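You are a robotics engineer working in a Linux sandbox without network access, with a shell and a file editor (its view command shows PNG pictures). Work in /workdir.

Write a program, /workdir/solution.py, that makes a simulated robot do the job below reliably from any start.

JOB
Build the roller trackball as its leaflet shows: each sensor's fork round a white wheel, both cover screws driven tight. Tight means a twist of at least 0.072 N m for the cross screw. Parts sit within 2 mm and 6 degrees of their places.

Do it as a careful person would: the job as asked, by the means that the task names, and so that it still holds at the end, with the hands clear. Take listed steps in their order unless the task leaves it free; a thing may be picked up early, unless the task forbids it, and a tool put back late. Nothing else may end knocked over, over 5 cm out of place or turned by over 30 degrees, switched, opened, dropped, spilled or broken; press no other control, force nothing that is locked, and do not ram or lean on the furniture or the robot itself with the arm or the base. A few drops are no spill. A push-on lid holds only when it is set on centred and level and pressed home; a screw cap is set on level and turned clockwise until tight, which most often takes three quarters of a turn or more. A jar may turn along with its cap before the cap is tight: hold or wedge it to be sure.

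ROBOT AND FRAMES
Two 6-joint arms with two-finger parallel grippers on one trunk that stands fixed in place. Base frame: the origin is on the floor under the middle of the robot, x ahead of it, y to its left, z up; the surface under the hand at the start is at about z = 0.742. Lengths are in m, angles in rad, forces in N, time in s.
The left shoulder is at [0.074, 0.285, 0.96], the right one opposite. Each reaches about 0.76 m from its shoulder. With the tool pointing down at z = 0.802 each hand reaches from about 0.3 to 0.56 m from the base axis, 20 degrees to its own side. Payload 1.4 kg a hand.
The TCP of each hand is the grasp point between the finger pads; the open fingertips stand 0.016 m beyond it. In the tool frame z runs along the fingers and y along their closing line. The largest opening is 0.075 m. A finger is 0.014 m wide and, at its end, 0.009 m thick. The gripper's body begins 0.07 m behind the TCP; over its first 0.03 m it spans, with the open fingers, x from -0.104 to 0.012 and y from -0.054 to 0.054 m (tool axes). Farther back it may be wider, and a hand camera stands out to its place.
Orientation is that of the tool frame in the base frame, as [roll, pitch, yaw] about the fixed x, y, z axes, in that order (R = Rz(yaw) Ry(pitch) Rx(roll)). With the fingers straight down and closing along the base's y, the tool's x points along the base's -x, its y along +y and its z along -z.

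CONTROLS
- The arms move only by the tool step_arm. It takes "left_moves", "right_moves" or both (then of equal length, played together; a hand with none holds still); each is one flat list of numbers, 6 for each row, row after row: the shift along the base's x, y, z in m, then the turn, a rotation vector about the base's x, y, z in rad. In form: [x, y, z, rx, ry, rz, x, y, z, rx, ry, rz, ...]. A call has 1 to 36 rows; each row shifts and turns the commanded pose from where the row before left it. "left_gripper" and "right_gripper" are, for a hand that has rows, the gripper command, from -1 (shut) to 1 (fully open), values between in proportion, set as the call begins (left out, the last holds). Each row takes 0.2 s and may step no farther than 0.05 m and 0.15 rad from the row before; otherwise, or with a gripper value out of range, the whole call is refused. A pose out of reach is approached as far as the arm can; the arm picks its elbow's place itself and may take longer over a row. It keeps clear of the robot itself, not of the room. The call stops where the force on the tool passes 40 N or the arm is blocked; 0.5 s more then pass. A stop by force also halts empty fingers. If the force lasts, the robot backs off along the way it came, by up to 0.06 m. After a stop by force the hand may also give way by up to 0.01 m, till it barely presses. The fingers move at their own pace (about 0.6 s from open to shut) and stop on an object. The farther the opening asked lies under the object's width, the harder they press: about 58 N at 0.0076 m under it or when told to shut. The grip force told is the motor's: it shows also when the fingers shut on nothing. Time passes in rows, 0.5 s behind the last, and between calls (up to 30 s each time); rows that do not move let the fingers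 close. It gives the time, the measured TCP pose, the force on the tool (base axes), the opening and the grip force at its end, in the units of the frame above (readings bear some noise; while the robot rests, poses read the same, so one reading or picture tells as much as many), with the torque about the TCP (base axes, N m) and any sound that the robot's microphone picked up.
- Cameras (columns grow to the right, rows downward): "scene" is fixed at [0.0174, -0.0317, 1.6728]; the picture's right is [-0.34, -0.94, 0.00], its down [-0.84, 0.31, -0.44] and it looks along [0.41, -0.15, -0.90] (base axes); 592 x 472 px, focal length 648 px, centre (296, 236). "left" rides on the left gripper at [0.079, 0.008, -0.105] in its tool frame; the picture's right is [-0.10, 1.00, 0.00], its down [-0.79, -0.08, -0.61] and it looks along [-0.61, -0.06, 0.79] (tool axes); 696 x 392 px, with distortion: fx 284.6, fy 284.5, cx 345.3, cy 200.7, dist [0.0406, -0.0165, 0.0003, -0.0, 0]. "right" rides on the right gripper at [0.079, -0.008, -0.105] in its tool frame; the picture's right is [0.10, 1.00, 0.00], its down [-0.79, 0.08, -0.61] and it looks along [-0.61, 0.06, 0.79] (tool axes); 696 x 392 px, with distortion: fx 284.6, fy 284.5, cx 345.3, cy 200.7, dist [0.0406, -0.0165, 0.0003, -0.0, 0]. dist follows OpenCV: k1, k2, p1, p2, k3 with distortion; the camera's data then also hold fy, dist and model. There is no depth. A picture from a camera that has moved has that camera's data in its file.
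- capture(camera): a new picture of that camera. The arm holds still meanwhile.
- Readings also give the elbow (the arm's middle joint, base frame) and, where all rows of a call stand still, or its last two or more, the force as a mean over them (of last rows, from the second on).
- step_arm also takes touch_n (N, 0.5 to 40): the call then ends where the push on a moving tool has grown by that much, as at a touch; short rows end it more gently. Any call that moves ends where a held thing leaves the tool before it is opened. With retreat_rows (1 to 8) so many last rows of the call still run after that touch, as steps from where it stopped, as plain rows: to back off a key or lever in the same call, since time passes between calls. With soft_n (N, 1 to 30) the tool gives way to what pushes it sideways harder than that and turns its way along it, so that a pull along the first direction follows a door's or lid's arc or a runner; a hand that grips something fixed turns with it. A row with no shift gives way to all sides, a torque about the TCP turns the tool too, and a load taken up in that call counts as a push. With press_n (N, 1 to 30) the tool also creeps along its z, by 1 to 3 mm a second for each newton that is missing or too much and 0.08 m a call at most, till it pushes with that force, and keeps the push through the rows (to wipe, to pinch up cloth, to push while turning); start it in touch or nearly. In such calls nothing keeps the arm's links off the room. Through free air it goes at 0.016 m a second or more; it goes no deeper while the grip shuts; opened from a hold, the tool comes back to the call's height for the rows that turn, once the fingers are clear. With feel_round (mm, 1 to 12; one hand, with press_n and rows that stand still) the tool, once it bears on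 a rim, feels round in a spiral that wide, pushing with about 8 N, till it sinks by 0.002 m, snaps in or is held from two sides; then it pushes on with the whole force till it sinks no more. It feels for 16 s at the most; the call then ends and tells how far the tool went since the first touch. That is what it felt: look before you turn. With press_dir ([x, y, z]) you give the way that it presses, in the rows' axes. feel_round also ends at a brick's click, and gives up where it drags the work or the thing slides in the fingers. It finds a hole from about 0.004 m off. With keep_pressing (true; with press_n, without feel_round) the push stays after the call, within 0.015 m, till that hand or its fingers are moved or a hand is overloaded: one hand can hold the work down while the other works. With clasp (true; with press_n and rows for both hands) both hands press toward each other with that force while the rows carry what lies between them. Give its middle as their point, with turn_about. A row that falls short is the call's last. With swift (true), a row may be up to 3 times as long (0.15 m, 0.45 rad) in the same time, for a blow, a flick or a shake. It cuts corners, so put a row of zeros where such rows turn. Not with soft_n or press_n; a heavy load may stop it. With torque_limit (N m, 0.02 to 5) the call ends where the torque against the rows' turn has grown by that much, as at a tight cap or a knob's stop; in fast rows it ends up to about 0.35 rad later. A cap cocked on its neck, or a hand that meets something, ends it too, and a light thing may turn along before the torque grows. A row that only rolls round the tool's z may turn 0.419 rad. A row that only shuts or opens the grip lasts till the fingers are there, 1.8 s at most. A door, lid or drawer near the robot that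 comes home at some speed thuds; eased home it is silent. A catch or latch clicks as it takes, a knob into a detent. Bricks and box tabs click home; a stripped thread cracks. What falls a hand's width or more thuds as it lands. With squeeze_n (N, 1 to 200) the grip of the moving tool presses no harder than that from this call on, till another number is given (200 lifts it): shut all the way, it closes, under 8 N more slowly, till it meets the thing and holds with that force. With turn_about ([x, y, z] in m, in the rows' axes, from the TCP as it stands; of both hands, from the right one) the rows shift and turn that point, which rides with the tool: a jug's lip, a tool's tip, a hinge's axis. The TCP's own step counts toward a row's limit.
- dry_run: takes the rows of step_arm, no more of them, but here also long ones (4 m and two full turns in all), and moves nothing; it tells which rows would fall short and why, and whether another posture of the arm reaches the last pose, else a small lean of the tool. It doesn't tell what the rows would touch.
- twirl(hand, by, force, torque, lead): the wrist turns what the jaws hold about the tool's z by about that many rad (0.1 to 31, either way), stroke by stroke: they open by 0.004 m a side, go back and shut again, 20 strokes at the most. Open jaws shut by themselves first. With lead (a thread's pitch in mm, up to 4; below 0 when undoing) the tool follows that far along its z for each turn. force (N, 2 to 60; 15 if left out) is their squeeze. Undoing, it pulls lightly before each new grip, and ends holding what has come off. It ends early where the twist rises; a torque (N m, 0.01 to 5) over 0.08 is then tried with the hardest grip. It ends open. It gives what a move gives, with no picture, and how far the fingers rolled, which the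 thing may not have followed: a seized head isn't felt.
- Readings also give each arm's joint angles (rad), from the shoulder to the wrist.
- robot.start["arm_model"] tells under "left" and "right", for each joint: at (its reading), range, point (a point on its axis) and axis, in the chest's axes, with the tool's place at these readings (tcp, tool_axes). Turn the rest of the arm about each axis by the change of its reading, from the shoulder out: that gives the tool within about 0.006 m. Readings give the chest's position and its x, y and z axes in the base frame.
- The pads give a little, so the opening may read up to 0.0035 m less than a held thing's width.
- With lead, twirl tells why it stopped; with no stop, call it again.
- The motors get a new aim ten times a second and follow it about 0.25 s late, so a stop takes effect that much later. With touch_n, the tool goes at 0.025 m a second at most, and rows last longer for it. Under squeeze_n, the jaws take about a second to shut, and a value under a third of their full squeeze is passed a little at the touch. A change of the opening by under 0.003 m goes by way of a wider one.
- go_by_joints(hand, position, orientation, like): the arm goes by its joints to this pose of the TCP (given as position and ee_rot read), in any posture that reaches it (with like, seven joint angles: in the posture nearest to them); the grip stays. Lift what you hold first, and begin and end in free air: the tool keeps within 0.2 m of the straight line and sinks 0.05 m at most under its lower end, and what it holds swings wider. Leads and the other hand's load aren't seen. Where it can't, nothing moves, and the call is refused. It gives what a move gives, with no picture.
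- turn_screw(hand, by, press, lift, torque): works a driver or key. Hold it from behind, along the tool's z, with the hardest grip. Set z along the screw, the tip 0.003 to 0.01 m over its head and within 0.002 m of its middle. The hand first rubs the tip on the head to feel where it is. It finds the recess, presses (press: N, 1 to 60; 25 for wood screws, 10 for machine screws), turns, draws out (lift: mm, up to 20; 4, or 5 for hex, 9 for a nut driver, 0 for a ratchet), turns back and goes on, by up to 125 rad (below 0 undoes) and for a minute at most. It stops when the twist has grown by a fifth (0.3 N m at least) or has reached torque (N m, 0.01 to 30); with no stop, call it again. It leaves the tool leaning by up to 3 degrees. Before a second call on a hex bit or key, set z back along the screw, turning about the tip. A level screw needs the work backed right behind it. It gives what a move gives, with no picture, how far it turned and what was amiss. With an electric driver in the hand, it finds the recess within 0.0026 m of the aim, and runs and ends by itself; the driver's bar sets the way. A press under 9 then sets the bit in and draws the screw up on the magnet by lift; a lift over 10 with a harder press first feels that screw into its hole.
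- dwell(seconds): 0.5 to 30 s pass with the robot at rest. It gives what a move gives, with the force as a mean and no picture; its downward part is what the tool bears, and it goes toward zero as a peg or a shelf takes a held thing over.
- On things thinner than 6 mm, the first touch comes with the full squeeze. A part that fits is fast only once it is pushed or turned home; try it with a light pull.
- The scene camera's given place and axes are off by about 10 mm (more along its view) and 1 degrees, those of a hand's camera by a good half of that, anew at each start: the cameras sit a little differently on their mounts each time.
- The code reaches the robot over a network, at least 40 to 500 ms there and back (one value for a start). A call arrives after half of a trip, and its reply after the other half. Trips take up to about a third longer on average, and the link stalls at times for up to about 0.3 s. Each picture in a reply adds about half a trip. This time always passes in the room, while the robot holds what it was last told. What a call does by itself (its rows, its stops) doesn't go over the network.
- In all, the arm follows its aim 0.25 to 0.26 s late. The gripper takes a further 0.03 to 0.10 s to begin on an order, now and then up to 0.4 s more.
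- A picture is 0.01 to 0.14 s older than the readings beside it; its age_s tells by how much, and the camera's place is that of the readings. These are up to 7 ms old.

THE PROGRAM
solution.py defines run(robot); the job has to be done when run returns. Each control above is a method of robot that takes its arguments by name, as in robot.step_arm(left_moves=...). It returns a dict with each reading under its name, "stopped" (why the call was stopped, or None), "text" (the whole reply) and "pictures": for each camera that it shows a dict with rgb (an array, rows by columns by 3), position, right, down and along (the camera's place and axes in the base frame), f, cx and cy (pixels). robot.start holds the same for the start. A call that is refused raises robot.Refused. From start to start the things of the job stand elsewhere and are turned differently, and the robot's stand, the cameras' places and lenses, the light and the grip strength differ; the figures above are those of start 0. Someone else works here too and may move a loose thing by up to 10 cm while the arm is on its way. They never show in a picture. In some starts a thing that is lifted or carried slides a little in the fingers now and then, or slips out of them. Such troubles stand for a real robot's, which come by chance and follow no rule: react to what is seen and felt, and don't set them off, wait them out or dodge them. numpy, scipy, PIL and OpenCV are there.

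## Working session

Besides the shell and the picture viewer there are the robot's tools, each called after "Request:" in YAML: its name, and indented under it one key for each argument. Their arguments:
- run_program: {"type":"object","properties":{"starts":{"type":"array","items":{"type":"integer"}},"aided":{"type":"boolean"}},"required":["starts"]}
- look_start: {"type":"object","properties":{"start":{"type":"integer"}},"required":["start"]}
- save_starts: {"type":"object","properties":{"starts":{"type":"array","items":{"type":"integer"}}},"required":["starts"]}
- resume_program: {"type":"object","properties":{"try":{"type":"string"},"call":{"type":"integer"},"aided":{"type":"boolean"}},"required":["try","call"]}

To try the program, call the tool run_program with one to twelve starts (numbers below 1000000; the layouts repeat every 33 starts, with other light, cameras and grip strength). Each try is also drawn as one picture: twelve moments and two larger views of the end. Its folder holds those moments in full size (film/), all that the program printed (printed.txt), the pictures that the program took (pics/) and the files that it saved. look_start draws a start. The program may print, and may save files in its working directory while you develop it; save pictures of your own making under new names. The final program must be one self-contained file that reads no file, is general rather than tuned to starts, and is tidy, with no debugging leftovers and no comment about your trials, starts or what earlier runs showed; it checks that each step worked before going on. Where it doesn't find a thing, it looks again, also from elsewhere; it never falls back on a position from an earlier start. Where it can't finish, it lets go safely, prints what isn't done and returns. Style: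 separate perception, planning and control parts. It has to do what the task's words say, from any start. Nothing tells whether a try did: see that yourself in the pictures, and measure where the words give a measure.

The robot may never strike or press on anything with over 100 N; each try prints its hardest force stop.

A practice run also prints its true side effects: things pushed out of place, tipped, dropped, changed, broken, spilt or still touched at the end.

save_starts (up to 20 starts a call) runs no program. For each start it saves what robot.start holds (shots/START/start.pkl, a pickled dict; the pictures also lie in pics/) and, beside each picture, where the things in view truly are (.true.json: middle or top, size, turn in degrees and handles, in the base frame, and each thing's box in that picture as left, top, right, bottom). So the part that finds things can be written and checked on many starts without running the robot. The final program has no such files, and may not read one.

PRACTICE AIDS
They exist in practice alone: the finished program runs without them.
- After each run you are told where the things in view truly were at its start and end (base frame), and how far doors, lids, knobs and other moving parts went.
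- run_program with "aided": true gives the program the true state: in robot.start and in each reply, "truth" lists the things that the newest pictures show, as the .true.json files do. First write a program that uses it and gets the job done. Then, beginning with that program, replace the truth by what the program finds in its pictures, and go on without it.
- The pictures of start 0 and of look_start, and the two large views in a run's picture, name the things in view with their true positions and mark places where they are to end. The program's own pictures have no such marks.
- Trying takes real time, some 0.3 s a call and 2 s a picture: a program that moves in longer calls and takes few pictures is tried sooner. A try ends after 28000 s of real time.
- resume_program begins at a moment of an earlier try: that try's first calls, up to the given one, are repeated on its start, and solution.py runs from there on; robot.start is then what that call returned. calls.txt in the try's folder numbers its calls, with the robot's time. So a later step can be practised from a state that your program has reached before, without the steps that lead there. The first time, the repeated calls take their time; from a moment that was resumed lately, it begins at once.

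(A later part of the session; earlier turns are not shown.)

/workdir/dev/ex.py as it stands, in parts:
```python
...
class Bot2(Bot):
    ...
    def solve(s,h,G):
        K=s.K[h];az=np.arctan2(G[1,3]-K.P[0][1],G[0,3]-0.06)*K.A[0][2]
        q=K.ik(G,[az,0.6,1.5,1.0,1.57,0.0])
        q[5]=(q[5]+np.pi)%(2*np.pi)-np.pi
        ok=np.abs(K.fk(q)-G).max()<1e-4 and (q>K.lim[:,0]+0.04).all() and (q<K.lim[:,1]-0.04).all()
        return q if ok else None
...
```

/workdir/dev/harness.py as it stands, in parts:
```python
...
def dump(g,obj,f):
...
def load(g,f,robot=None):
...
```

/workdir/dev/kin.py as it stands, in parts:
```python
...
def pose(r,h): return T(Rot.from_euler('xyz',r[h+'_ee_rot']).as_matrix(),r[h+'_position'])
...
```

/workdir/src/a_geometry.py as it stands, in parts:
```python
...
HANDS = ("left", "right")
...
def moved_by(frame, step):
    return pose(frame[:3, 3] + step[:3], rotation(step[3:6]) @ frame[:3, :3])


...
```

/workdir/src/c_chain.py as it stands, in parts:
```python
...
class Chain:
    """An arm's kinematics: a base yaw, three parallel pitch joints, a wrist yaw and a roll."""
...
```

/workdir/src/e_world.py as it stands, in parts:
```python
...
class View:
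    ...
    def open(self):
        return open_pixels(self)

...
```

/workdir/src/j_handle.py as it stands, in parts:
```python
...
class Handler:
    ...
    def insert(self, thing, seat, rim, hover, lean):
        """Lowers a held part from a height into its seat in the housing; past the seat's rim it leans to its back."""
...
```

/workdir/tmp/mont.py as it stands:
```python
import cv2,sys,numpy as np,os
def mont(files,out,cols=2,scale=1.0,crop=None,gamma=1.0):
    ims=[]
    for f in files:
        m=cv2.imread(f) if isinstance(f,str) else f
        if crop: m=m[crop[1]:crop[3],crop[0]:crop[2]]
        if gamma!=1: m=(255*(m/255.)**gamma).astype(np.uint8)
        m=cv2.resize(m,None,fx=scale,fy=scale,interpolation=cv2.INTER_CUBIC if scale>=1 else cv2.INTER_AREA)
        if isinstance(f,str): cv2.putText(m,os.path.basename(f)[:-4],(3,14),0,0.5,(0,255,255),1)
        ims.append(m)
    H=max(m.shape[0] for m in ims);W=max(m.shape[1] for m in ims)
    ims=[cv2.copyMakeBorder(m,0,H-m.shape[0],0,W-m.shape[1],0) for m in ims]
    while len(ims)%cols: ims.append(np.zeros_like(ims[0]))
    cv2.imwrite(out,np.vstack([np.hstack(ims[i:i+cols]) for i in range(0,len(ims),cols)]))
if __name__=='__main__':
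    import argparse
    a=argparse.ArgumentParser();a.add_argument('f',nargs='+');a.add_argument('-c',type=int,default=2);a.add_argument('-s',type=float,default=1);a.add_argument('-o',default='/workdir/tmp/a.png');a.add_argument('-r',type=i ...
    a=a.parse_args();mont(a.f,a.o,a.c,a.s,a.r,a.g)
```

```bash
cd /workdir; cat src/e_world.py; cat src/c_chain.py
```

```text
class Thing:
    """A thing's shape and its pose, in the base frame or on the thing or hand that carries it."""

    seat, tight, grip = None, False, None

    def __init__(self, name, shape, frame=None, carrier=None):
        self.name, self.shape, self.carrier = name, shape, carrier
        self.lost, self.frame = frame is None, np.eye(4) if frame is None else frame

    def where(self):
        return self.frame if self.carrier is None else self.carrier.where() @ self.frame

    def root(self):
        """The thing on the table, or the hand, that bears this one."""
        return self.carrier.root() if isinstance(self.carrier, Thing) else self.carrier or self

    def hand_over(self, carrier):
        """Changes the carrier and keeps the place."""
        self.frame = self.where() if carrier is None else inverse(carrier.where()) @ self.where()
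        self.carrier = carrier

    def hold(self, hand, grip, place):
        """Takes the thing as gripped at a place; the jaws centre and square what they close on."""
        offset = step_of(inverse(hand.where()) @ place @ grip.frame) * [1, 0, 1, 0, 1, self.shape in (COVER, HOUSING)]
        self.carrier, self.frame, self.grip, self.seat = hand, nudge(offset) @ inverse(grip.frame), grip, None

    def correct(self, step):
        self.frame = self.frame @ nudge(step)


class Hand:
    """Where a hand truly is: its joint readings, their errors, and its camera's true mount."""

    # A joint's error has a lasting part, a part that grows with its angle, and a passing part.
    LASTING = np.array([20, 30, 30, 50, 50, 60]) * 1e-3
    GROWING = np.array([25, 30, 30, 30, 30, 20]) * 1e-3
    PASSING = np.array([4, 6, 6, 6, 5, 5]) * 1e-3
    USUAL = np.array([0.5, 0.5, 1.6, 1.0, 1.57, 0.0])
    lost = False

    def __init__(self, name, start):
        self.name = name
        self.chain = Chain(start["arm_model"][name], np.array(start["chest position"]))
        self.errors = np.zeros(18)
        self.note(start)
        self.last_seen = self.read
        data = start["pictures"][name]
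        axes = Rotation.from_matrix(np.array([data["right"], data["down"], data["along"]]).T).as_matrix()
        self.mount = inverse(self.chain.tool_at(self.read)) @ pose(data["position"], axes)
        self.mount_spread, self.first_picture = None, Picture(data)
        self.gain = np.ones(3)

    def note(self, reply):
        tool = pose(reply[self.name + "_position"], Rotation.from_euler("xyz", reply[self.name + "_ee_rot"]).as_matrix())
        self.read, self.opening = self.chain.solve(tool), reply[self.name + "_width"]

    def true_of(self, read):
        return read + self.errors[:6] + self.errors[6:12] * (read - self.USUAL) + self.errors[12:]

    def read_of(self, joints):
        return (joints - self.errors[:6] - self.errors[12:] + self.errors[6:12] * self.USUAL) / (1 + self.errors[6:12])

    def joints(self):
        return self.true_of(self.read)

    def where(self):
        return self.chain.tool_at(self.joints())

    def shape(self):
        return jaws(round(self.opening / MM * 2) / 2)

    def correct(self, step):
        self.errors += step

    def sensitivity(self, read, frame):
        """How a frame that moves with the hand changes, in its own axes, with each of the errors."""
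        joints = self.true_of(read)
        moving = adjoint(inverse(frame) @ pose(self.chain.tool_at(joints)[:3, 3])) @ self.chain.jacobian(joints)
        return np.hstack([moving, moving * (read - self.USUAL), moving])

    def calibrate(self, picture):
        """Works out the camera's mount from how it sees the fingers."""
        guess, spread, starts = inverse(self.mount), self.mount_spread, [(0, 3)]
        if spread is None:
            spread = adjoint(self.mount) @ np.diag(np.square([4e-3, 4e-3, 10e-3, 0.01, 0.01, 0.01])) @ adjoint(self.mount).T
            starts = [(depth, 30) for depth in range(-18, 19, 6)]
        fit = max((refit(picture, self.shape(), guess, spread, (), -guess[:3, 2], reach, shift(z=depth * MM) @ guess)
                   for depth, reach in starts), key=lambda fit: fit.share)
        if fit.share > 0.52:
            self.mount = inverse(fit.frame)
            self.mount_spread = np.linalg.inv(np.linalg.inv(spread) + 0.5 * fit.information)


class View:
    """A picture together with the hand that took it and the readings of that moment."""

    def __init__(self, hand, picture):
        self.hand, self.picture = hand, picture
        self.read, self.jaws, self.seen = hand.read, hand.shape(), set()

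    def open(self):
        return open_pixels(self)

    def tints(self):
        return tints_of(self)

    def joints(self):
        return self.hand.true_of(self.read)

    def camera(self):
        return self.hand.chain.tool_at(self.joints()) @ self.hand.mount

    def takes_in(self, points):
        """Which of some rows of points, in the camera's frame, lie in the picture and not behind the hand's own fingers."""
        pixels = self.picture.project(points).astype(np.float32)
        return (cv2.remap(self.open, pixels, None, cv2.INTER_NEAREST) > 0) & (points[..., 2] > 0.02)

    def shows(self, points):
        return self.takes_in(apply(inverse(self.camera()), points)[None])[0]


class World:
    """What the program believes: a Kalman filter over the arms' errors and the things on the table and in the hands."""

    LYING = np.array([0, 0, 0.2 * MM, 0.1 * DEG, 0.1 * DEG, 0])

    def __init__(self, start):
        self.hands = {name: Hand(name, start) for name in HANDS}
        self.things = {}
        self.slots = {}
        self.covariance = np.zeros((0, 0))
        for hand in self.hands.values():
            self.enrol(hand, np.r_[Hand.LASTING, Hand.GROWING, Hand.PASSING])

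    def enrol(self, owner, spread):
        """Starts afresh the filter's estimate of a hand or a thing, from deviations or a covariance."""
        if owner not in self.slots:
            self.slots[owner] = np.arange(len(spread)) + len(self.covariance)
            self.covariance = np.pad(self.covariance, (0, len(spread)))
        slot = self.slots[owner]
        self.covariance[slot], self.covariance[:, slot] = 0, 0
        self.covariance[np.ix_(slot, slot)] = spread if np.ndim(spread) == 2 else np.diag(np.square(spread))

    def present(self):
        """The things whose places are known."""
        return [thing for thing in self.things.values() if not thing.lost and not thing.root().lost]

    def other(self, hand):
        return next(other for other in self.hands.values() if other is not hand)

    def set_down(self, thing, slack=5 * MM):
        """Takes a thing as lying on the table, about where it is believed to be."""
        thing.hand_over(None)
        thing.lost = False
        self.enrol(thing, np.hypot(self.LYING, [slack, slack, 0, 0, 0, slack * 10]))
        if thing.shape is DRIVER:
            self.loosen(thing, [0, 0, 1.5 * MM, 0, 2 * DEG, 0])
        if thing.shape is BALL:
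            self.loosen(thing, [0, 0, 3 * MM, 0, 0, 0])

    def loosen(self, thing, spread):
        slot = self.slots[thing]
        self.covariance[slot, slot] += np.square(spread)

    def turn_over(self, thing, angle):
        """Turns the frame of a thing on the table about its upright axis, and its uncertainty with it."""
        slot, back = self.slots[thing], adjoint(turn(z=-angle))
        thing.frame = thing.frame @ turn(z=angle)
        self.covariance[slot] = back @ self.covariance[slot]
        self.covariance[:, slot] = self.covariance[:, slot] @ back.T

    def age(self, view):
        """The passing part of an arm's errors fades as the arm moves on."""
        hand, slot = view.hand, self.slots[view.hand][12:]
        keep = np.exp(-np.abs(view.read - hand.last_seen).max() / 0.7 - 0.015)
        hand.last_seen = view.read
        hand.errors[12:] *= keep
        self.covariance[slot] *= keep
        self.covariance[:, slot] *= keep
        self.covariance[slot, slot] += (1 - keep ** 2) * Hand.PASSING ** 2

    def bodies(self, view, without=None):
        """Everything that may hide an edge, in the camera's frame."""
        back = inverse(view.camera())
        bodies = [(thing.shape, back @ thing.where()) for thing in self.present() if without is None or thing.name != without.name]
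        other = self.other(view.hand)
        return bodies + [(other.shape(), back @ other.where()), (view.jaws, inverse(view.hand.mount))]

    def sensitivity(self, view, thing):
        """How the thing's pose in the picture changes with each entry of the filter."""
        matrix = np.zeros((6, len(self.covariance)))
        if thing in self.slots:
            matrix[:, self.slots[thing]] = np.eye(6)
        if isinstance(thing.carrier, Hand):
            matrix[:, self.slots[thing.carrier]] = thing.carrier.sensitivity(thing.carrier.read, thing.where())
        matrix[:, self.slots[view.hand]] -= view.hand.sensitivity(view.read, thing.where())
        return matrix

    def doubt(self, view, thing):
        """The covariance of a thing's pose in a picture, in the thing's own frame."""
        matrix = self.sensitivity(view, thing)
        return matrix @ self.covariance @ matrix.T + np.diag(np.square([0.1 * MM] * 3 + [0.05 * DEG] * 3))

    def match(self, view, thing, spread, start=None):
        """Fits a thing's shape to a picture, without changing any belief."""
        back = inverse(view.camera())
        guess = back @ thing.where()
        doubt = np.sqrt(np.diag(spread)[:3].max()) if np.ndim(spread) == 2 else max(spread[:3])
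        reach = int(np.clip(2.5 * doubt * view.picture.focal[0] / np.linalg.norm(guess[:3, 3]), 3, 16))
        return refit(view.picture, thing.shape, guess, spread, self.bodies(view, thing), back[:3, 2],
                     reach if start is None else 3, start)

    def observe(self, view, thing, start=None, least=0.45, plenty=np.inf):
        """Updates the filter from a thing if the picture shows the least share of its edges, or plenty of them."""
        matrix, spread = self.sensitivity(view, thing), self.doubt(view, thing)
        fit = self.match(view, thing, spread, start)
        if fit.share < (least if fit.count < plenty else 0.25) or fit.count < 15:
            return None
        precision = np.linalg.inv(spread)
        gain = self.covariance @ matrix.T @ precision
        change = gain @ step_of(inverse(thing.where()) @ view.camera() @ fit.frame)
        self.covariance -= gain @ (spread - np.linalg.inv(precision + fit.information)) @ gain.T
        for owner, slot in self.slots.items():
            if not isinstance(getattr(owner, "carrier", None), Thing):
                owner.correct(change[slot])
        view.seen.add(thing)
        return fit

    def cross_check(self, view, thing):
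        """Finds, from the side, how far a held thing is from the camera of the hand that holds it."""
        guess, doubt = inverse(view.camera()) @ thing.where(), self.doubt(view, thing)
        sight = unit((inverse(thing.frame) @ thing.carrier.mount)[:3, 3])
        depths = (0, -2, 2, -4, 4) if sight @ doubt[:3, :3] @ sight > MM ** 2 else (0,)
        fit = max((self.match(view, thing, doubt, guess @ pose(sight * depth * MM)) for depth in depths), key=lambda fit: fit.count)
        return self.observe(view, thing, fit.frame, 0.33)

    def inspect(self, view, thing, spread, least=0.33):
        """Updates a thing's pose on its carrier; returns its fit if the picture shows it."""
        fit = self.match(view, thing, spread)
        if fit.share < least or fit.count < 10:
            return None
        thing.frame = inverse(thing.carrier.where()) @ view.camera() @ fit.frame
        return fit


def turns_about(axis, angles):
    k = skew(axis)
    return np.eye(3) + np.sin(angles)[..., None, None] * k + (1 - np.cos(angles))[..., None, None] * (k @ k)


def dot(a, b):
    return (a * b).sum(-1)


def angle_about(axis, a, b):
    return np.arctan2(dot(axis, np.cross(a, b)), dot(a, b))


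class Chain:
    """An arm's kinematics: a base yaw, three parallel pitch joints, a wrist yaw and a roll."""

    JOINTS = [0, 1, 3, 4, 5, 6]

    def __init__(self, model, chest):
        self.zero = np.array(model["at"])[self.JOINTS]
        self.limits = np.array(model["range"])[self.JOINTS]
        self.points = np.array(model["point"])[self.JOINTS] + chest
        self.axes = unit(np.array(model["axis"])[self.JOINTS])
        self.tool = pose(np.array(model["tcp"]) + chest, Rotation.from_matrix(np.array(model["tool_axes"]).T).as_matrix())
        self.base = self.points[0] * [1, 1, 0]
        wrist = self.points[5] + self.axes[5] * dot(self.points[4] - self.points[5], self.axes[5])
        self.wrist = apply(inverse(self.tool), wrist)
        self.shoulder = np.array([np.linalg.norm((self.points[1] - self.base)[:2]), self.points[1, 2]])
        self.links = np.linalg.norm(np.diff(self.points[1:4], axis=0), axis=1)
        side, across = self.plane(self.tool, wrist)[1:]
        self.knuckle = np.array([across, np.cross(across, side)]) @ (self.points[3] - wrist)
        self.signs = np.sign(dot(self.axes, np.array([UP, side, side, side, across, self.tool[:3, 2]])))
        self.origin = self.angles(self.tool)
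        self.limits[2, 0] = self.zero[2] - self.origin[2] + 0.2

    def plane(self, tool, wrist):
        """The arm's plane (outward and sideways) and the wrist yaw's axis."""
        outward = unit((wrist - self.base) * [1, 1, 0])
        side = np.cross(UP, outward)
        return outward, side, unit(np.cross(tool[..., :3, 2], side))

    def angles(self, tool):
        wrist = tool[..., :3, :3] @ self.wrist + tool[..., :3, 3]
        outward, side, across = self.plane(tool, wrist)
        knuckle = wrist + self.knuckle[0] * across + self.knuckle[1] * np.cross(across, side)
        reach = dot(knuckle - self.base, outward) - self.shoulder[0] + 1j * (knuckle[..., 2] - self.shoulder[1])
        upper, fore = self.links
        cosine = (np.abs(reach) ** 2 - upper ** 2 - fore ** 2) / (2 * upper * fore)
        elbow = np.arccos(np.clip(cosine, -1, 1))
        lift = -np.angle(reach * np.conj(upper + fore * np.exp(-1j * elbow)))
        return np.stack([np.arctan2(outward[..., 1], outward[..., 0]), lift, elbow,
                         angle_about(side, outward, across) - lift - elbow,
                         angle_about(across, side, tool[..., :3, 2]),
                         angle_about(tool[..., :3, 2], across, -tool[..., :3, 0])], -1)

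    def solve(self, tool):
        """Joint angles for one pose or many; they lie beyond their limits where it is out of reach."""
        joints = self.zero + self.signs * (self.angles(tool) - self.origin)
        middle = self.limits.mean(1)
        return middle + wrap(joints - middle)

    def forward(self, joints):
        """The tool's pose, and each joint's point and axis, for one set of angles or many."""
        matrix, offset = np.eye(3), np.zeros(np.shape(joints)[:-1] + (3,))
        points, axes = [], []
        for index, (point, axis) in enumerate(zip(self.points, self.axes)):
            points.append(matrix @ point + offset)
            matrix = matrix @ turns_about(axis, (joints - self.zero)[..., index])
            offset = points[-1] - matrix @ point
            axes.append(matrix @ axis)
        tool = np.zeros(offset.shape[:-1] + (4, 4)) + np.eye(4)
        tool[..., :3, :3], tool[..., :3, 3] = matrix @ self.tool[:3, :3], matrix @ self.tool[:3, 3] + offset
        return tool, np.stack(points, -2), np.stack(axes, -2)

    def tool_at(self, joints):
        return self.forward(joints)[0]

    def jacobian(self, joints):
        tool, points, axes = self.forward(joints)
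        return np.vstack([np.cross(axes, tool[:3, 3] - points).T, axes.T])

    def leeway(self, joints):
        """How far the nearest joint is from its limit; negative where out of reach."""
        return np.minimum(joints - self.limits[:, 0], self.limits[:, 1] - joints).min(-1)
```

```bash
cd /workdir; cat src/f_search.py src/g_survey.py
```

```text
UNSEEN, BARE, DARK, PALE, BLUE, GREEN, RED, OTHER = range(8)
TINTS = dict(grey=DARK, black=DARK, ring=DARK, rubber=DARK, chrome=DARK, cream=PALE, white=PALE, blue=BLUE,
             handle=BLUE, green=GREEN, red=RED)
AGREEMENT = np.maximum(np.eye(8), 0.1)
AGREEMENT[BARE, BARE + 1:] = AGREEMENT[BARE + 1:, BARE] = -0.3
AGREEMENT[:, UNSEEN] = 0.2


class Grid:
    """Square cells over the part of the table that the arms can reach."""

    CORNER = np.array([0.05, -0.68])

    def __init__(self, cell):
        self.cell = cell
        self.size = (round(0.78 / cell), round(1.3 / cell))

    def places(self, cells):
        return self.CORNER + (np.asarray(cells) + 0.5) * self.cell

    def cells(self, places):
        index = ((np.asarray(places)[..., :2] - self.CORNER) / self.cell).astype(int)
        return np.clip(index[..., 0], 0, self.size[0] - 1), np.clip(index[..., 1], 0, self.size[1] - 1)

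    def disc(self, radius):
        return cv2.getStructuringElement(cv2.MORPH_ELLIPSE, (2 * round(radius / self.cell) + 1,) * 2)


CHART = Grid(3 * MM)


def silhouette(picture, bodies, margin, tint=None):
    """The pixels that bodies (shape, pose in the camera's frame) cover, or only their pieces of one tint."""
    mask = np.zeros((picture.height, picture.width), np.uint8)
    for shape, frame in bodies:
        for points, material in shape.pieces:
            points = apply(frame, points * MM)
            points = points[points[:, 2] > 0.01]
            if len(points) > 2 and tint in (None, TINTS.get(material)):
                pixels = np.clip(picture.project(points), -2000, 2000).round().astype(np.int32)
                cv2.fillConvexPoly(mask, cv2.convexHull(pixels), 1)
    return cv2.dilate(mask, np.ones((2 * margin + 1,) * 2, np.uint8)) > 0


def chart_of(view, image, height):
    """An image redrawn from above, as if all that it shows lay at one height over the table."""
    places = CHART.places(np.indices(CHART.size).reshape(2, -1).T)
    points = np.c_[places, np.full(len(places), TABLE + height)]
    camera = view.camera()
    local = apply(inverse(camera), points)
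    pixels = view.picture.project(local)
    steep = np.linalg.norm(places - camera[:2, 3], axis=1) < 2.0 * (camera[2, 3] - TABLE)
    pixels[~steep | (local[:, 2] < 0.5 * np.linalg.norm(local, axis=1))] = -1
    return cv2.remap(image, pixels.reshape(*CHART.size, 2).astype(np.float32), None, cv2.INTER_NEAREST)


def open_pixels(view):
    """A mask of the pixels that the camera's own hand leaves free."""
    mask = silhouette(view.picture, [(view.jaws, inverse(view.hand.mount))], 5)
    rows = np.flatnonzero(mask.mean(1) > 0.45)
    mask[rows[0] if len(rows) else -40:] = True
    return np.uint8(~mask)


def work_area(view):
    """The colours that a picture shows in the middle of the table."""
    rgb = chart_of(view, view.picture.rgb * view.open[..., None], 0)
    rows, columns = CHART.cells([(0.22, -0.5), (0.5, 0.3)])
    rgb = rgb[slice(*rows), slice(*columns)]
    return rgb[rgb.min(2) > 0.15]


def white_balance(views):
    """The gains that give the commonest colour in a camera's pictures the table's tint."""
    rgb = np.vstack([work_area(view) for view in views]) / COLOURS["table"]
    tint = np.log(rgb[:, [0, 2]] / rgb[:, 1:2])
    counts, reds, blues = np.histogram2d(*tint.T, bins=60, range=[(-0.3, 0.3)] * 2)
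    red, blue = np.unravel_index(cv2.GaussianBlur(counts, (0, 0), 2).argmax(), counts.shape)
    usual = tint[np.linalg.norm(tint - [reds[red], blues[blue]], axis=1) < 0.06].mean(0)
    return np.exp([-usual[0], 0, -usual[1]])


def tints_of(view):
    """Sorts the pixels of a picture from high up into a few classes of colour."""
    rgb = work_area(view) / COLOURS["table"]
    plain = rgb[np.abs(np.log(rgb / rgb[:, 1:2])).max(1) < 0.05, 1]
    table = COLOURS["table"] * (np.percentile(plain, 60) if len(plain) > 50 else 1.0)
    level = np.log(cv2.GaussianBlur(view.picture.rgb, (0, 0), 0.7) / table + 0.15)
    light, red, blue = level[..., 1], level[..., 0] - level[..., 1], level[..., 2] - level[..., 1]
    tints = np.select([view.open == 0, red > 0.55, (red < -0.18) & (blue < -0.15), (blue > 0.13) & (red < -0.06),
                       (red > 0.07) & (blue > -0.35) & (light > np.where(blue < -0.09, -0.5, 0.15)),
                       light < -0.8, np.abs(blue) > 0.16,
                       red > 0.04 + 0.04 * np.clip(light + 0.4, 0, 0.5)],
                      [UNSEEN, RED, GREEN, BLUE, PALE, DARK, OTHER, DARK], BARE)
    return tints.astype(np.uint8)


@functools.lru_cache(maxsize=None)
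def sketch(shape):
    """A shape from above: points on it and round it, their classes of colour, and their weights."""
    low, high = shape.corners.min(0) - 14 * MM, shape.corners.max(0) + 14 * MM
    places = np.array(list(itertools.product(*(np.arange(low[k], high[k], 3.5 * MM) for k in (0, 1)))))
    depth, piece, _ = shape.cast(50 * UP, unit(np.c_[places, np.full(len(places), -50)]))
    tints = np.array([TINTS.get(shape.materials[index], OTHER) if index >= 0 else BARE for index in piece])
    heights = 50 - depth[piece >= 0]
    gaps, nearest = cKDTree(places[piece >= 0]).query(places)
    keep = (tints != OTHER) & ((piece >= 0) | ((gaps > 6 * MM) & (gaps < 13 * MM)))
    weights = np.bincount(tints[keep])[tints[keep]] ** -0.5
    return np.c_[places, heights[nearest]][keep], tints[keep], weights / weights.sum()


def agreement(view, shape, frames):
    """How well a picture's colours agree with a shape at each of some poses."""
    points, expected, weights = sketch(shape)
    local = apply(inverse(view.camera()) @ np.array(frames), points)
    seen = cv2.remap(view.tints, view.picture.project(local).astype(np.float32), None, cv2.INTER_NEAREST)
    return AGREEMENT[expected, seen] @ weights


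def propose_large(view, shape, lying):
    """Poses at which a large shape's colours agree with the picture, the best first."""
    points, expected, weights = sketch(shape)
    chart = chart_of(view, view.tints, apply(lying, points)[:, 2].mean())
    layers = {tint: cv2.blur(np.float32(AGREEMENT[tint, chart]), (3, 3))[::2, ::2] for tint in set(expected)}
    half = int(np.linalg.norm(points[:, :2], axis=1).max() / (2 * CHART.cell)) + 1
    yaws, scores = np.arange(0, 360, 7.5) * DEG, []
    for yaw in yaws:
        cells = np.rint(apply(turn(z=yaw), points)[:, :2] / (2 * CHART.cell)).astype(int) + half
        scores.append(0)
        for tint, layer in layers.items():
            kernel = np.zeros((2 * half + 1,) * 2, np.float32)
            np.add.at(kernel, tuple(cells[expected == tint].T), weights[expected == tint])
            scores[-1] = scores[-1] + cv2.filter2D(layer, -1, kernel, borderType=cv2.BORDER_CONSTANT)
    scores, found = np.array(scores), []
    floor = max(0.42, 0.75 * scores.max())
    while len(found) < 4 and scores.max() > floor:
        index, row, column = np.unravel_index(scores.argmax(), scores.shape)
        scores[np.abs(wrap(yaws - yaws[index])) < 0.7, max(row - 10, 0):row + 11, max(column - 10, 0):column + 11] = 0
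        frame = flat(*CHART.places((2 * row, 2 * column)), yaws[index])
        for step in (5, 5, 2.5, 2.5):
            tries = [frame @ spot(x, y, 0, 0.7 * yaw) for x, y, yaw in itertools.product((0, -step, step), repeat=3)]
            frame = tries[agreement(view, shape, np.array(tries) @ lying).argmax()]
        found.append(frame @ lying)
    return found


def propose_small(view, tints, tint, height, areas):
    """Places, at a height over the table, of the blobs of one colour and of a fitting area."""
    _, _, stats, middles = cv2.connectedComponentsWithStats(cv2.dilate(np.uint8(tints == tint), np.ones((2, 2))))
    camera, found = view.camera(), []
    for (_, _, width, tall, area), middle in zip(stats[1:], middles[1:]):
        local = view.picture.rays(middle - 0.5)[0]
        ray = camera[:3, :3] @ local
        reach = (TABLE + height - camera[2, 3]) / min(ray[2], -1e-3)
        size = area * (reach / view.picture.focal[0]) ** 2 * local[2] ** 3
        if ray[2] < -0.42 and areas[0] < size / MM ** 2 < areas[1] and area > 0.3 * max(width, tall) ** 2:
            found.append(camera[:3, 3] + reach * ray)
    return found


def levelled(frame, lying=np.eye(4)):
    """The nearest pose at which a thing lies on the table in its usual way."""
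    frame = frame @ inverse(lying)
    return flat(*frame[:2, 3], yaw_of(frame)) @ lying


def footprint(thing):
    outline = np.int32(CHART.cells(apply(thing.where(), thing.shape.corners)))[::-1].T.copy()
    return cv2.fillConvexPoly(np.zeros(CHART.size, np.uint8), cv2.convexHull(outline), 1) > 0


def large_patches(mask, area):
    _, labels, stats, _ = cv2.connectedComponentsWithStats(np.uint8(mask))
    return (labels > 0) & (stats[labels, cv2.CC_STAT_AREA] * CHART.cell ** 2 > area)


class Survey:
    """Finds the things of the job in views from high up, and charts whatever else is in the way."""

    LARGE = (HOUSING, CLOSED, COVER, REST, LOADED_REST, DRIVER)
    PROPOSED = np.diag(np.square([5 * MM, 5 * MM, 1 * MM, 0.2 * DEG, 0.5 * DEG, 4 * DEG]))

    def __init__(self, world):
        self.world, self.views = world, []
        self.heights = np.zeros(CHART.size)
        self.bare = np.zeros(CHART.size, bool)
        self.wall = -0.44

    def landmarks(self):
        """The large things that lie on the table, or should."""
        return [thing for thing in self.world.things.values() if thing.carrier is None and thing.shape in self.LARGE]

    def take_in(self, views):
        """Works through a new set of views."""
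        self.views = views
        for hand in self.world.hands.values():
            own = [view for view in views if view.hand is hand]
            if own and hand.mount_spread is None:
                hand.gain = white_balance(own)
                for view in own:
                    view.picture.rebalance(hand.gain)
                    hand.calibrate(view.picture)
                    del view.open
        unseen = set(self.landmarks())
        for least, things in ((0.62, self.landmarks()), (0.47, unseen)):
            for view in views if things else ():
                self.world.age(view)
                unseen -= {thing for thing in list(things) if self.sight(view, thing, least)}
        for thing in set(self.landmarks()) - unseen:
            thing.lost = False
            if thing.shape is COVER and self.hole_shade(thing, np.pi / 2) < self.hole_shade(thing, 0):
                self.world.turn_over(thing, np.pi / 2)

    def hole_shade(self, cover, angle):
        """How light the views are where the cover's holes would be, were it turned by an angle."""
        holes = apply(cover.where() @ turn(z=angle), np.c_[SCREW_HOLES, (23.1, 23.1)] * MM)
        around = np.array(list(itertools.product(np.arange(-3, 3.1) * MM, np.arange(-3, 3.1) * MM, [0])))
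        shades = [view.picture.sample(view.picture.project(apply(inverse(view.camera()), hole + around * scale))[None]).mean(-1)
                  for view in self.views for hole in holes[view.shows(holes)] for scale in (1, 3)]
        return np.median([near.min() / np.median(wide) for near, wide in zip(shades[::2], shades[1::2])] or [1])

    def sight(self, view, thing, least):
        """Looks for a large thing where it is believed to be, then all over the picture."""
        world, known = self.world, thing in self.world.slots
        if known:
            doubt = world.doubt(view, thing)
            if view.shows(apply(thing.where(), thing.shape.points)).mean() < 0.3 and not thing.lost:
                return False
            if np.diag(doubt)[:2].max() < (9 * MM) ** 2 and world.observe(view, thing, least=least - 0.08):
                return True
        lying = LYING_DRIVER if thing.shape is DRIVER else np.eye(4)
        trials = [Thing(thing.name, thing.shape, frame) for frame in propose_large(view, thing.shape, lying)]
        fits = [world.match(view, trial, world.doubt(view, trial) + self.PROPOSED) for trial in trials]
        fit = max(fits, key=lambda fit: fit.share * np.sqrt(fit.count), default=None)
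        if fit is None or fit.share < least or fit.count < 130:
            return False
        frame = view.camera() @ fit.frame
        if known and thing.shape is COVER and abs(wrap(yaw_of(frame) - yaw_of(thing.frame))) > 0.8:
            frame = frame @ turn(z=np.pi / 2 * np.round((yaw_of(thing.frame) - yaw_of(frame)) / (np.pi / 2)))
        step = step_of(inverse(thing.frame) @ frame) if known else None
        if not known or step @ np.linalg.solve(doubt + self.PROPOSED, step) > 25:
            thing.frame = levelled(frame, lying)
            world.set_down(thing, 0.05)
        return world.observe(view, thing, inverse(view.camera()) @ frame, least - 0.08) is not None

    def unexplained(self, view, tint=None):
        """A picture's classes of colour, without the pixels in which known things (or their pieces of a tint) show."""
        return np.where(silhouette(view.picture, self.world.bodies(view), 4, tint), np.uint8(UNSEEN), view.tints)

    def blobs(self, tint, height, areas):
        """Places where the views agree on a blob of one colour that no known thing explains, the surest first."""
        sightings, charts = [], []
        for view in self.views:
            tints = self.unexplained(view, tint)
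            sightings += propose_small(view, tints, tint, height, areas)
            charts.append(chart_of(view, tints, height))
        ranked = []
        while sightings:
            gaps = np.linalg.norm(np.array(sightings)[:, None] - sightings, axis=2)
            gaps = gaps[(gaps < 12 * MM).sum(1).argmax()]
            place = np.median(np.array(sightings)[gaps < 12 * MM], 0)
            open_views = sum(chart[CHART.cells(place)] != UNSEEN for chart in charts)
            ranked.append(((gaps < 12 * MM).sum() / (open_views + 1.5), place))
            sightings = [sighting for sighting, gap in zip(sightings, gaps) if gap > 20 * MM]
        return [place for merit, place in sorted(ranked, key=lambda entry: -entry[0]) if merit > 0.12]

    def identify(self, view, shape, place, lyings=(np.eye(4),)):
        """The best fit of a small shape near a place, over its yaws and its ways of lying."""
        trials = [Thing("unknown", shape, flat(*place[:2], yaw * DEG) @ lying)
                  for lying in lyings for yaw in range(0, 360, 360 if shape is BALL else 20)]
        spread = np.diag(np.square([5 * MM, 5 * MM, 4 * MM if shape is BALL else 1 * MM, 1 * DEG, 1 * DEG, 10 * DEG]))
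        return max((self.world.match(view, trial, spread) for trial in trials), key=lambda fit: fit.share * np.sqrt(fit.count))

    def chart(self):
        """Charts the bare table, how high the things may be that hide the rest of it, and the wall at its right end."""
        bare, busy = np.zeros(CHART.size, bool), np.zeros(CHART.size, bool)
        for view in self.views:
            chart = chart_of(view, self.unexplained(view), 0)
            bare |= cv2.morphologyEx(np.uint8(chart == BARE), cv2.MORPH_OPEN, CHART.disc(9 * MM)) > 0
            busy |= chart > BARE
        for thing in [thing for thing in self.world.present() if thing.carrier is None]:
            bare |= cv2.dilate(np.uint8(footprint(thing)), CHART.disc(12 * MM)) > 0
        far = CHART.places(np.indices(CHART.size).transpose(1, 2, 0))[..., 0] > 0.62
        bare &= ~far | large_patches(bare, 0.01)
        solid = np.uint8((busy | far) & ~bare & (np.cumsum(bare, 0) > 8))
        solid = cv2.morphologyEx(solid, cv2.MORPH_OPEN, CHART.disc(12 * MM))
        depth = cv2.distanceTransform(solid, cv2.DIST_L2, 5) * CHART.cell
        signs = large_patches(solid & far, 0.02)
        for row in range(len(signs) - 2, 0, -1):
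            signs[row] |= signs[row + 1] & (solid[row] > 0)
        depth = np.maximum(depth, np.cumsum(signs, 0) * CHART.cell)
        self.heights = np.minimum(np.maximum(np.minimum(6 * depth, 0.04), 2.75 * depth), 0.27)
        middle = bare[slice(*CHART.cells([(0.3, 0), (0.5, 0)])[0])]
        self.bare, self.wall = bare, CHART.places((0, np.median(middle.argmax(1))))[1]
```

```bash
cd /workdir; cat src/b_shapes.py; sed -n 95,209p src/a_geometry.py
```

```text
COLOURS = {name: np.array(rgb, float) for name, rgb in dict(
    table=(.55, .65, .68), grey=(.33, .33, .35), white=(.85, .85, .82), green=(.1, .55, .22),
    black=(.06, .06, .06), finger=(.13, .13, .13), steel=(.62, .6, .56), seal=(.5, .08, .1),
    brass=(.8, .6, .15), blue=(.2, .4, .68), red=(.8, .08, .1), cream=(.92, .88, .78),
    ring=(.18, .18, .18), hollow=(.3, .36, .38), rubber=(.16, .14, .12), handle=(.15, .28, .62),
    zinc=(.3, .28, .26), chrome=(np.nan, np.nan, np.nan)).items()}


def cradle(floor, drop, material):
    """The pair of bearing seats that carries a roller along x."""
    side = [wall(7.95, 10.48, (-16.4, -12.0), floor, 18.95 - drop, (1.05, 1.3), material)]
    seat = [box((12.0, 16.4), (-7.95, 7.95), (floor, 10.3 - drop), material),
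            wall(16.57, 18.9, (-7.04, 7.04), floor, 14.6 - drop, (0.8, 1.2), material)]
    seat += placed(side, yaw=90) + [(points * [1, -1, 1], material) for points, _ in placed(side, yaw=90)]
    return seat + placed(seat, yaw=180)


def housing_pieces():
    pieces = [box((-55, 55), (-55, 55), (0, 6.1), "grey")]
    socket = []
    for yaw, inner, half in ((0, 8.42, 7.9), (90, 5.38, 10.94), (180, 8.42, 7.9), (270, 5.38, 10.94)):
        pieces += placed([box((50.3, 56), (-56, 56), (0, 21.7), "grey"),
                          box((50.3, 53), (-53, 53), (21.7, 25.4), "grey")], yaw=yaw)
        top = 11.06 if yaw == 270 else 17.0
        socket += placed([wall(inner, inner + 2.52, (-half, half), 6.1, top, (0.9, 0.9), "green")], yaw=yaw)
    for at in SCREW_HOLES:
        pieces += [rod([(6.1, 7), (41, 7)], "grey", at=at), rod([(40, 3.1), (41.02, 3.1)], "black", at=at, sides=12)]
    half = placed(cradle(6.1, 0, "white"), 0, 24) + placed(socket, 27, 41)
    return pieces + half + mirrored(half) + placed(cradle(6.1, 0, "white"), 16.97, -16.97, yaw=45)


def rest_pieces():
    pieces = [box((-112, 112), (-52, 52), (0, 5), "blue")]
    for x in REST_CRADLES:
        pieces += placed(cradle(5, 1.05, "blue"), x, -11.75, yaw=90)
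    return pieces + [rod([(5, 6), (12, 6)], "blue", at=at) for at in REST_POSTS]


def roller_pieces(drum):
    pieces = [rod([(-12.15, 5.8), (12.15, 5.8)], drum, 0)]
    for way in (1, -1):
        pieces += [rod([(way * 12.15, 7.1), (way * 16.1, 7.1)], "steel", 0),
                   rod([(way * 12.12, 6.6), (way * 16.13, 6.6)], "seal", 0),
                   rod([(way * 14.0, 3.5), (way * 16.16, 3.5)], "steel", 0, sides=12)]
    return pieces


def cover_pieces():
    holes = [rod([(22, 2.9), (23.12, 2.9)], "black", at=at, sides=12) for at in SCREW_HOLES]
    return holes + [box((-56, 56), (-56, 56), (0, 23.1), "cream"), rod([(23.1, 28.9), (31.2, 28.9)], "ring", sides=32),
                    rod([(23.1, 22.5), (31.22, 22.5)], "hollow", sides=32)]


def ball_pieces():
    return [rod([(25.2 * np.sin(a), 25.2 * np.cos(a)) for a in np.linspace(-1.45, 1.45, 15)], "red", sides=28)]


def finger_pieces(opening):
    """Both fingers in the tool's frame, at an opening in mm."""
    tip = [(3.44, 0.05, 15.05), (-6.09, 0.05, 14.87), (5.38, 2.35, 16.05), (-6.09, 2.35, 13.87),
           (-18.61, -0.05, -0.12), (-16.61, 3.35, -0.12)]
    knee = [(4.54, 2, -9.39), (4.24, 7.5, -9.39), (-27.1, 0.56, -9.39), (-19.1, 7.5, -9.39)]
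    root = [(5, 3, -50), (-64.28, 3.23, -50), (5.7, 23.2, -50.3), (-52.3, 20, -50.3), (4, 26, -60),
            (-52.3, 23, -60), (4, 6, -58), (-64.28, 6, -58)]
    return [((np.array(points) + [0, opening / 2, 0]) * [1, way, 1], "finger")
            for way in (1, -1) for points in (tip + knee, knee + root)]


@functools.lru_cache(maxsize=None)
def jaws(opening):
    """The fingers and the palm, at an opening in mm."""
    return Shape(finger_pieces(opening) + [box((-104, 12), (-54, 54), (-100, -60), "finger")], 2)


SCREW_HOLES = ((41.05, -41.05), (-41.05, 41.05))
REST_CRADLES = (-92.55, -41.24, 9.88)
REST_POSTS = ((56.3, -39.85), (98.3, -39.85))
COVER_FOOT = 21.7
BALL_HEIGHT = 37.7

HOUSING = Shape(housing_pieces())
REST = Shape(rest_pieces())
COVER = Shape(cover_pieces())
BALL = Shape(ball_pieces(), 3, 0.5)
CLOSED = Shape([box((-56, 56), (-56, 56), (0, COVER_FOOT), "grey")] + placed(cover_pieces(), z=COVER_FOOT)
               + placed(ball_pieces(), z=BALL_HEIGHT))
IDLER = Shape(roller_pieces("brass"), 1)
ENCODER = Shape(roller_pieces("steel") + [rod([(16.1, 2.2), (26, 2.2)], "steel", 0, sides=12),
                                          rod([(26, 10.15), (28, 10.15)], "white", 0, sides=24)], 1)
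SENSOR = Shape([box((-7.8, 7.8), (-4.7, 2.75), (0, 27.1), "black"), box((-7.8, 7.8), (2.75, 4.7), (0, 27.6), "green"),
                box((-7, 7), (-4.7, 2.75), (27.1, 27.8), "green"), box((2.4, 6.2), (-11, -4.7), (8, 16.5), "black"),
                box((-6.2, -2.4), (-11, -4.7), (8, 16.5), "black")], 1, 0.8)
SCREW = Shape([rod([(-4, 4.4), (-0.8, 4.4), (0, 3.9)], "zinc"), rod([(-20, 2.5), (-4, 2.5)], "zinc")], 0.8, 0.7)
DRIVER = Shape([rod([(102, 0.8), (97.9, 3.05), (86.2, 3.05)], "rubber", 0, sides=10),
                rod([(86.2, 3.05), (-0.7, 3.05)], "chrome", 0, sides=10),
                rod([(-0.7, 7.2), (-1.9, 11.2), (-6.9, 13.35), (-19.3, 11.9)], "handle", 0),
                rod([(-19.3, 11.9), (-24.7, 12.7)], "handle", 0),
                rod([(-24.7, 12.7), (-42, 15.9), (-56, 16.2), (-85.6, 16.3)], "rubber", 0),
                rod([(-85.6, 16.3), (-95, 15.9), (-100.2, 11), (-101.5, 8.6)], "handle", 0)], 2)


def spot(x, y, z, yaw=0.0):
    """A level pose from millimetres and degrees."""
    return flat(x * MM, y * MM, yaw * DEG, z * MM)


# Where the parts wait on the blue rest, and where they belong in the housing.
ROLLER_RESTS = [spot(x, -11.75, 17.2, 90) for x in REST_CRADLES]
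SCREW_RESTS = [spot(x, y, 25.5) for x, y in REST_POSTS]
BALL_REST = spot(78.3, 24.2, 32.6)
ENCODER_SEATS = [spot(0, 24, 17.8), spot(-24, 0, 17.8, -90)]
IDLER_SEAT = spot(16.97, -16.97, 17.8, 45)
SENSOR_SEATS = [spot(27, 41, 6.1), spot(-41, -27, 6.1, 90)]
BALL_SEAT = spot(0, 0, BALL_HEIGHT)
COVER_SEAT = spot(0, 0, COVER_FOOT)
SCREW_SEATS = [spot(*hole, 53) for hole in SCREW_HOLES]
DRIVER_TIP = np.array([102 * MM, 0, 0])


LYING_DRIVER = spot(0, 0, 14) @ turn(y=4 * DEG)

LOADED_REST = Shape(rest_pieces() + [(apply(frame, points * MM) / MM, material) for shape, frame in zip(
    (ENCODER, ENCODER, IDLER), ROLLER_RESTS) for points, material in shape.pieces])


    return moved_by(start, gap_between(start, end) * share)


def adjoint(frame):
    """The matrix that carries a small step from a frame's own axes into its parent's."""
    matrix = frame[:3, :3]
    return np.block([[matrix, skew(frame[:3, 3]) @ matrix], [np.zeros((3, 3)), matrix]])


def yaw_of(frame):
    return np.arctan2(frame[1, 0], frame[0, 0])


def wrap(angle, period=2 * np.pi):
    return (angle + period / 2) % period - period / 2


def unit(vector):
    return vector / np.linalg.norm(vector, axis=-1, keepdims=True)


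class Shape:
    """A union of convex pieces, each (corner points in mm, material); clarity is how well its edges tend to show."""

    def __init__(self, pieces, spacing=1.5, clarity=1.0):
        self.pieces, self.materials, self.clarity = pieces, [material for _, material in pieces], clarity
        self.corners = np.vstack([points for points, _ in pieces]) * MM
        self.planes, self.middles, self.radii = [], [], []
        ends, shares, faces = [], [], []
        first = 0
        for points, _ in pieces:
            points = np.asarray(points, float) * MM
            hull = ConvexHull(points)
            self.planes.append(np.unique(hull.equations.round(7), axis=0))
            self.middles.append((points.min(0) + points.max(0)) / 2)
            self.radii.append(np.linalg.norm(points - self.middles[-1], axis=1).max())
            for face, neighbours in enumerate(hull.neighbors):
                for corner, other in enumerate(neighbours):
                    normals = hull.equations[[face, other], :3]
                    if other < face or normals[0] @ normals[1] > 0.99999:
                        continue
                    a, b = np.delete(hull.simplices[face], corner)
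                    count = max(1, int(np.linalg.norm(points[a] - points[b]) / MM / spacing + 0.37))
                    ends += [(first + a, first + b)] * count
                    shares += list((np.arange(count) + 0.5) / count)
                    faces += [normals] * count
            first += len(points)
        self.middles, self.radii = np.array(self.middles), np.array(self.radii)
        self.ends, self.shares, self.faces = np.array(ends), np.array(shares)[:, None], np.array(faces)
        a, b = self.corners[self.ends[:, 0]], self.corners[self.ends[:, 1]]
        self.points, self.tangents = a + (b - a) * self.shares, unit(b - a)
        self.sharp = (self.faces[:, 0] * self.faces[:, 1]).sum(1) < 0.85

    def outline(self, eye):
        """Indices of the edge points that face the eye: creases and silhouettes."""
        facing = np.einsum("nkj,nj->nk", self.faces, eye - self.points) > 0
        return np.flatnonzero((facing[:, 0] != facing[:, 1]) | (facing[:, 0] & self.sharp))

    def cast(self, eye, rays):
        """For unit rays from the eye: distance, piece and normal of the first hit."""
        depth = np.full(len(rays), np.inf)
        piece = np.full(len(rays), -1)
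        normal = np.zeros((len(rays), 3))
        offsets = self.middles - eye
        near = (offsets ** 2).sum(1)[:, None] - (offsets @ rays.T) ** 2 < self.radii[:, None] ** 2
        for index in np.flatnonzero(near.any(1)):
            chosen, planes = np.flatnonzero(near[index]), self.planes[index]
            slope = rays[chosen] @ planes[:, :3].T + 1e-12
            reach = -(planes[:, :3] @ eye + planes[:, 3]) / slope
            entries = np.where(slope < 0, reach, -np.inf)
            face = entries.argmax(1)
            entry = entries[np.arange(len(chosen)), face]
            hit = (entry < np.where(slope > 0, reach, np.inf).min(1)) & (entry > 0) & (entry < depth[chosen])
            chosen = chosen[hit]
            depth[chosen], piece[chosen], normal[chosen] = entry[hit], index, planes[face[hit], :3]
        return depth, piece, normal

    def gap(self, points, cap):
        """About how far points are from the shape, up to a cap; negative inside it."""
        gaps = np.full(len(points), cap)
        near = np.flatnonzero(((points > self.corners.min(0) - cap) & (points < self.corners.max(0) + cap)).all(1))
        for planes, middle, radius in zip(self.planes, self.middles, self.radii) if len(near) else ():
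            chosen = near[((points[near] - middle) ** 2).sum(1) < (radius + cap) ** 2]
            gaps[chosen] = np.minimum(gaps[chosen], (points[chosen] @ planes[:, :3].T + planes[:, 3]).max(1))
        return gaps


def box(xs, ys, zs, material):
    return np.array(list(itertools.product(xs, ys, zs)), float), material


def rod(stations, material, axis=2, at=(0, 0), sides=20):
    """A turned piece along one axis, from (place on the axis, radius) stations."""
    angles = np.arange(sides) * 2 * np.pi / sides
    grow = 2 / (1 + np.cos(np.pi / sides))
    points = np.array([(at[0] + grow * radius * np.cos(a), at[1] + grow * radius * np.sin(a), place)
                       for place, radius in stations for a in angles])
    return np.roll(points, (axis + 1) % 3, axis=1), material


def wall(inner, outer, span, foot, top, bevel, material):
    """A wall across x whose top is bevelled (by width and depth) toward its inner face."""
    way = np.sign(outer - inner)
    profile = [(inner, foot), (outer, foot), (outer, top), (inner + way * bevel[0], top), (inner, top - bevel[1])]
    return np.array([(x, y, z) for x, z in profile for y in span], float), material


def placed(pieces, x=0.0, y=0.0, z=0.0, yaw=0.0):
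    frame = flat(x, y, yaw * DEG, z)
    return [(apply(frame, points), material) for points, material in pieces]


def mirrored(pieces):
    """The pieces reflected in the housing's diagonal."""
    return [(points[:, [1, 0, 2]] * [-1, -1, 1], material) for points, material in pieces]
```

```bash
cd /workdir; for s in 2 5; do grep "^==" runs/040_start$s/trace.txt; cat runs/040_start$s/printed.txt | tail -3; done; grep "^==" runs/038_start*/trace.txt | head -12; du -sh runs; df -h /workdir | tail -1; nproc
```

```text
== 0 find the parts (call 0, t 0, real 0)
== 1 place the housing (call 27, t 81, real 153)
== 2 fit the encoder rollers (call 41, t 125, real 225)
== 3 fit the idler roller (call 103, t 258, real 390)
== 4 fit the sensors (call 125, t 314, real 466)
== 5 set the ball in (call 229, t 564, real 796)
== 6 put the cover on (call 273, t 652, real 902)
== 7 put the screws in (call 371, t 846, real 1136)
== 8 drive the screws tight (call 444, t 1014, real 1318)
== 9 put the screwdriver back (call 955, t 2047, real 2776)
== 10 take the hands clear (call 976, t 2100, real 2816)
#558 drive the screws tight: right hand out of reach, approached as far as the arm can
#567 drive the screws tight: right hand out of reach, approached as far as the arm can
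reached the end: 977 calls, 180 pictures, t 2105, real 2819
== 0 find the parts (call 0, t 0, real 0)
== 1 place the housing (call 27, t 73, real 143)
== 2 fit the encoder rollers (call 27, t 73, real 165)
== 3 fit the idler roller (call 77, t 191, real 312)
== 4 fit the sensors (call 107, t 257, real 403)
== 5 set the ball in (call 174, t 408, real 603)
== 6 put the cover on (call 207, t 473, real 701)
== 7 put the screws in (call 232, t 533, real 782)
== 8 drive the screws tight (call 301, t 717, real 1025)
== 9 put the screwdriver back (call 689, t 1477, real 2176)
== 10 take the hands clear (call 709, t 1526, real 2216)
#251 put the screws in: left hand out of reach, approached as far as the arm can
#258 put the screws in: left hand out of reach, approached as far as the arm can
reached the end: 710 calls, 143 pictures, t 1531, real 2218
runs/038_start1/trace.txt:== 0 find the parts (call 0, t 0, real 0)
runs/038_start1/trace.txt:== 1 place the housing (call 27, t 79, real 132)
runs/038_start1/trace.txt:== 2 fit the encoder rollers (call 43, t 134, real 210)
runs/038_start3/trace.txt:== 0 find the parts (call 0, t 0, real 0)
runs/038_start3/trace.txt:== 1 place the housing (call 27, t 82, real 137)
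runs/038_start3/trace.txt:== 2 fit the encoder rollers (call 45, t 142, real 220)
runs/038_start5/trace.txt:== 0 find the parts (call 0, t 0, real 0)
runs/038_start5/trace.txt:== 1 place the housing (call 27, t 84, real 141)
runs/038_start5/trace.txt:== 2 fit the encoder rollers (call 42, t 134, real 208)
1.7G	runs
/dev/vda        252G  3.3G   78G   4% /
2
```

```bash
cd /workdir; for s in 0 2 3 5 7 8 10 12; do echo "--- $s"; grep -E "held .*->" runs/040_start$s/trace.txt | python3 -c "
import sys,re,numpy as np
for l in sys.stdin:
    v=np.array([float(x) for x in l[l.rfind('[')+1:l.rfind(']')].split()])
    if (np.linalg.norm(v[:3])>1.8 or np.abs(v[3:]).max()>3) and 'screw ' not in l: print(l.strip()[:120])
" | head -14; done
```

```text
--- 0
--- 2
#251 held ball 0.77 n29 | 1.05 n39 -> [1.7 -0.0 -1.5 0.1 1.1 -0.1]
--- 3
--- 5
#157 held sensor 1 0.32 n40 | 0.59 n84 -> [1.6 0.1 -0.9 1.3 6.9 0.4]
#191 held ball 0.50 n18 | 0.68 n26 -> [1.3 0.1 -2.3 -0.1 -2.5 0.0]
--- 7
--- 8
#190 held ball 0.27 n10 | 1.15 n42 -> [2.3 -0.1 2.5 -0.2 -0.3 0.0]
--- 10
#415 held screwdriver 0.40 n140 | 0.56 n192 -> [-2.9 -0.1 0.3 -0.1 0.7 0.1]
#569 held screwdriver 0.33 n113 | 0.51 n177 -> [-1.5 0.1 -1.8 0.0 -2.6 0.0]
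--- 12
```

```bash
cd /workdir; cat dev/lib.py; cat dev/ed.py; cat > tmp/t60.py <<'E'
import sys;sys.path.insert(0,'/workdir/dev')
from lib import *
import pickle,glob
R=[]
for run in ['040_start7','040_start12','036_start0','036_start1','036_start2','036_start5','036_start8','036_start9','036_start10']:
    try: st,log=pickle.load(open(f'runs/{run}/log.pkl','rb'))
    except Exception as e: print(run,e);continue
    st=st[0]
    for name in HANDS:
        ch=Chain(st['arm_model'][name],np.array(st['chest position']))
        tl=lambda r:pose(r[name+'_position'],Rotation.from_euler('xyz',r[name+'_ee_rot']).as_matrix())
        cmd=tl(st);read=ch.solve(cmd);ok=True
        for c,n,k,r in log:
            if n=='go_by_joints' and k['hand']==name:
                cmd=pose(k['position'],Rotation.from_euler('xyz',k['orientation']).as_matrix());ok=True
            if n=='step_arm' and name+'_moves' in k:
                rows=np.reshape(k[name+'_moves'],(-1,6));Q=[]
                for row in rows: cmd=moved_by(cmd,row);Q.append(cmd)
                Q=ch.solve(np.array(Q));new=ch.solve(tl(r))
                if r.get('stopped') or any('out of reach' in x for x in r): ok=False
                if ok and len(Q)>=4 and np.abs(Q[-2]-Q[-3]).max()<3e-4 and np.abs(Q[-3]-Q[-4]).max()<3e-4:
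                    R.append(dict(run=run,hand=name,call=c,n=len(Q),hold=Q[-2],slack=Q[-1],read=new,before=read,width=r[name+'_width'],ff=r[name+'_finger_force'],z=tl(r)[2,3],Q=Q))
            if name+'_position' in r: read=ch.solve(tl(r))
pickle.dump(R,open('tmp/fr.pkl','wb'));print(len(R))
E
python tmp/t60.py
```

```text
import sys,glob,pickle,json,os
sys.path.insert(0,'/workdir/tmp')
from mont import mont
for _f in sorted(glob.glob('/workdir/src/[a-y]_*.py')): exec(compile(open(_f).read(),_f,'exec'))
np.set_printoptions(precision=2,suppress=True,linewidth=200)
def shot(s): return pickle.load(open(f'/workdir/shots/{s}/start.pkl','rb'))
def truths(s):
    T={}
    for c in ('scene','left','right'):
        for t in json.load(open(f'/workdir/shots/{s}/pics/000_{c}.true.json'))['things']: T[(t['name'],tuple(t['centre']))]=t
    return list(T.values())
def rpose(r,h): return pose(r[h+'_position'],Rotation.from_euler('xyz',r[h+'_ee_rot']).as_matrix())
def draw(pic,items,scale=3,roi=None,gamma=0.7,show=None):
    im=(255*np.clip(pic.rgb[:,:,::-1],0,1)**gamma).astype(np.uint8)
    E=[Edges(pic,s,f,[(a,b) for a,b,*_ in items if b is not f],u[0] if u else f[:3,2]) for s,f,*u in items[:show]]
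    if roi is None:
        px=E[0].pixels;roi=[*np.maximum(px.min(0)-8,0).astype(int),*(px.max(0)+8).astype(int)]
    im=cv2.resize(im[roi[1]:roi[3],roi[0]:roi[2]],None,fx=scale,fy=scale,interpolation=cv2.INTER_CUBIC)
    for e in E:
        if len(e.index)==0: continue
        e.search(1.5,0)
        for p,w,o in zip(e.pixels,e.weights,e.offsets):
            c=(0,0,255) if w>0.4 and abs(o)<0.8 else (255,0,255)
            cv2.circle(im,tuple(np.rint(((p-roi[:2]+0.5)*scale-0.5)*16).astype(int)),(8 if scale<2 else 16) if scale<5 else 24,c,-1,cv2.LINE_AA,4)
    return im
def sub(f,a,b,n=1):
    f='/workdir/src/'+f if '/' not in f else f
    s=open(f).read();assert s.count(a)==n,(f,a,s.count(a));open(f,'w').write(s.replace(a,b))
def between(f,a,b,new):
    f='/workdir/src/'+f if '/' not in f else f
    s=open(f).read();i=s.index(a);j=s.index(b,i) if b else len(s);open(f,'w').write(s[:i]+new+s[j:])
def app(f,new): open('/workdir/src/'+f if '/' not in f else f,'a').write(new)
1223
```

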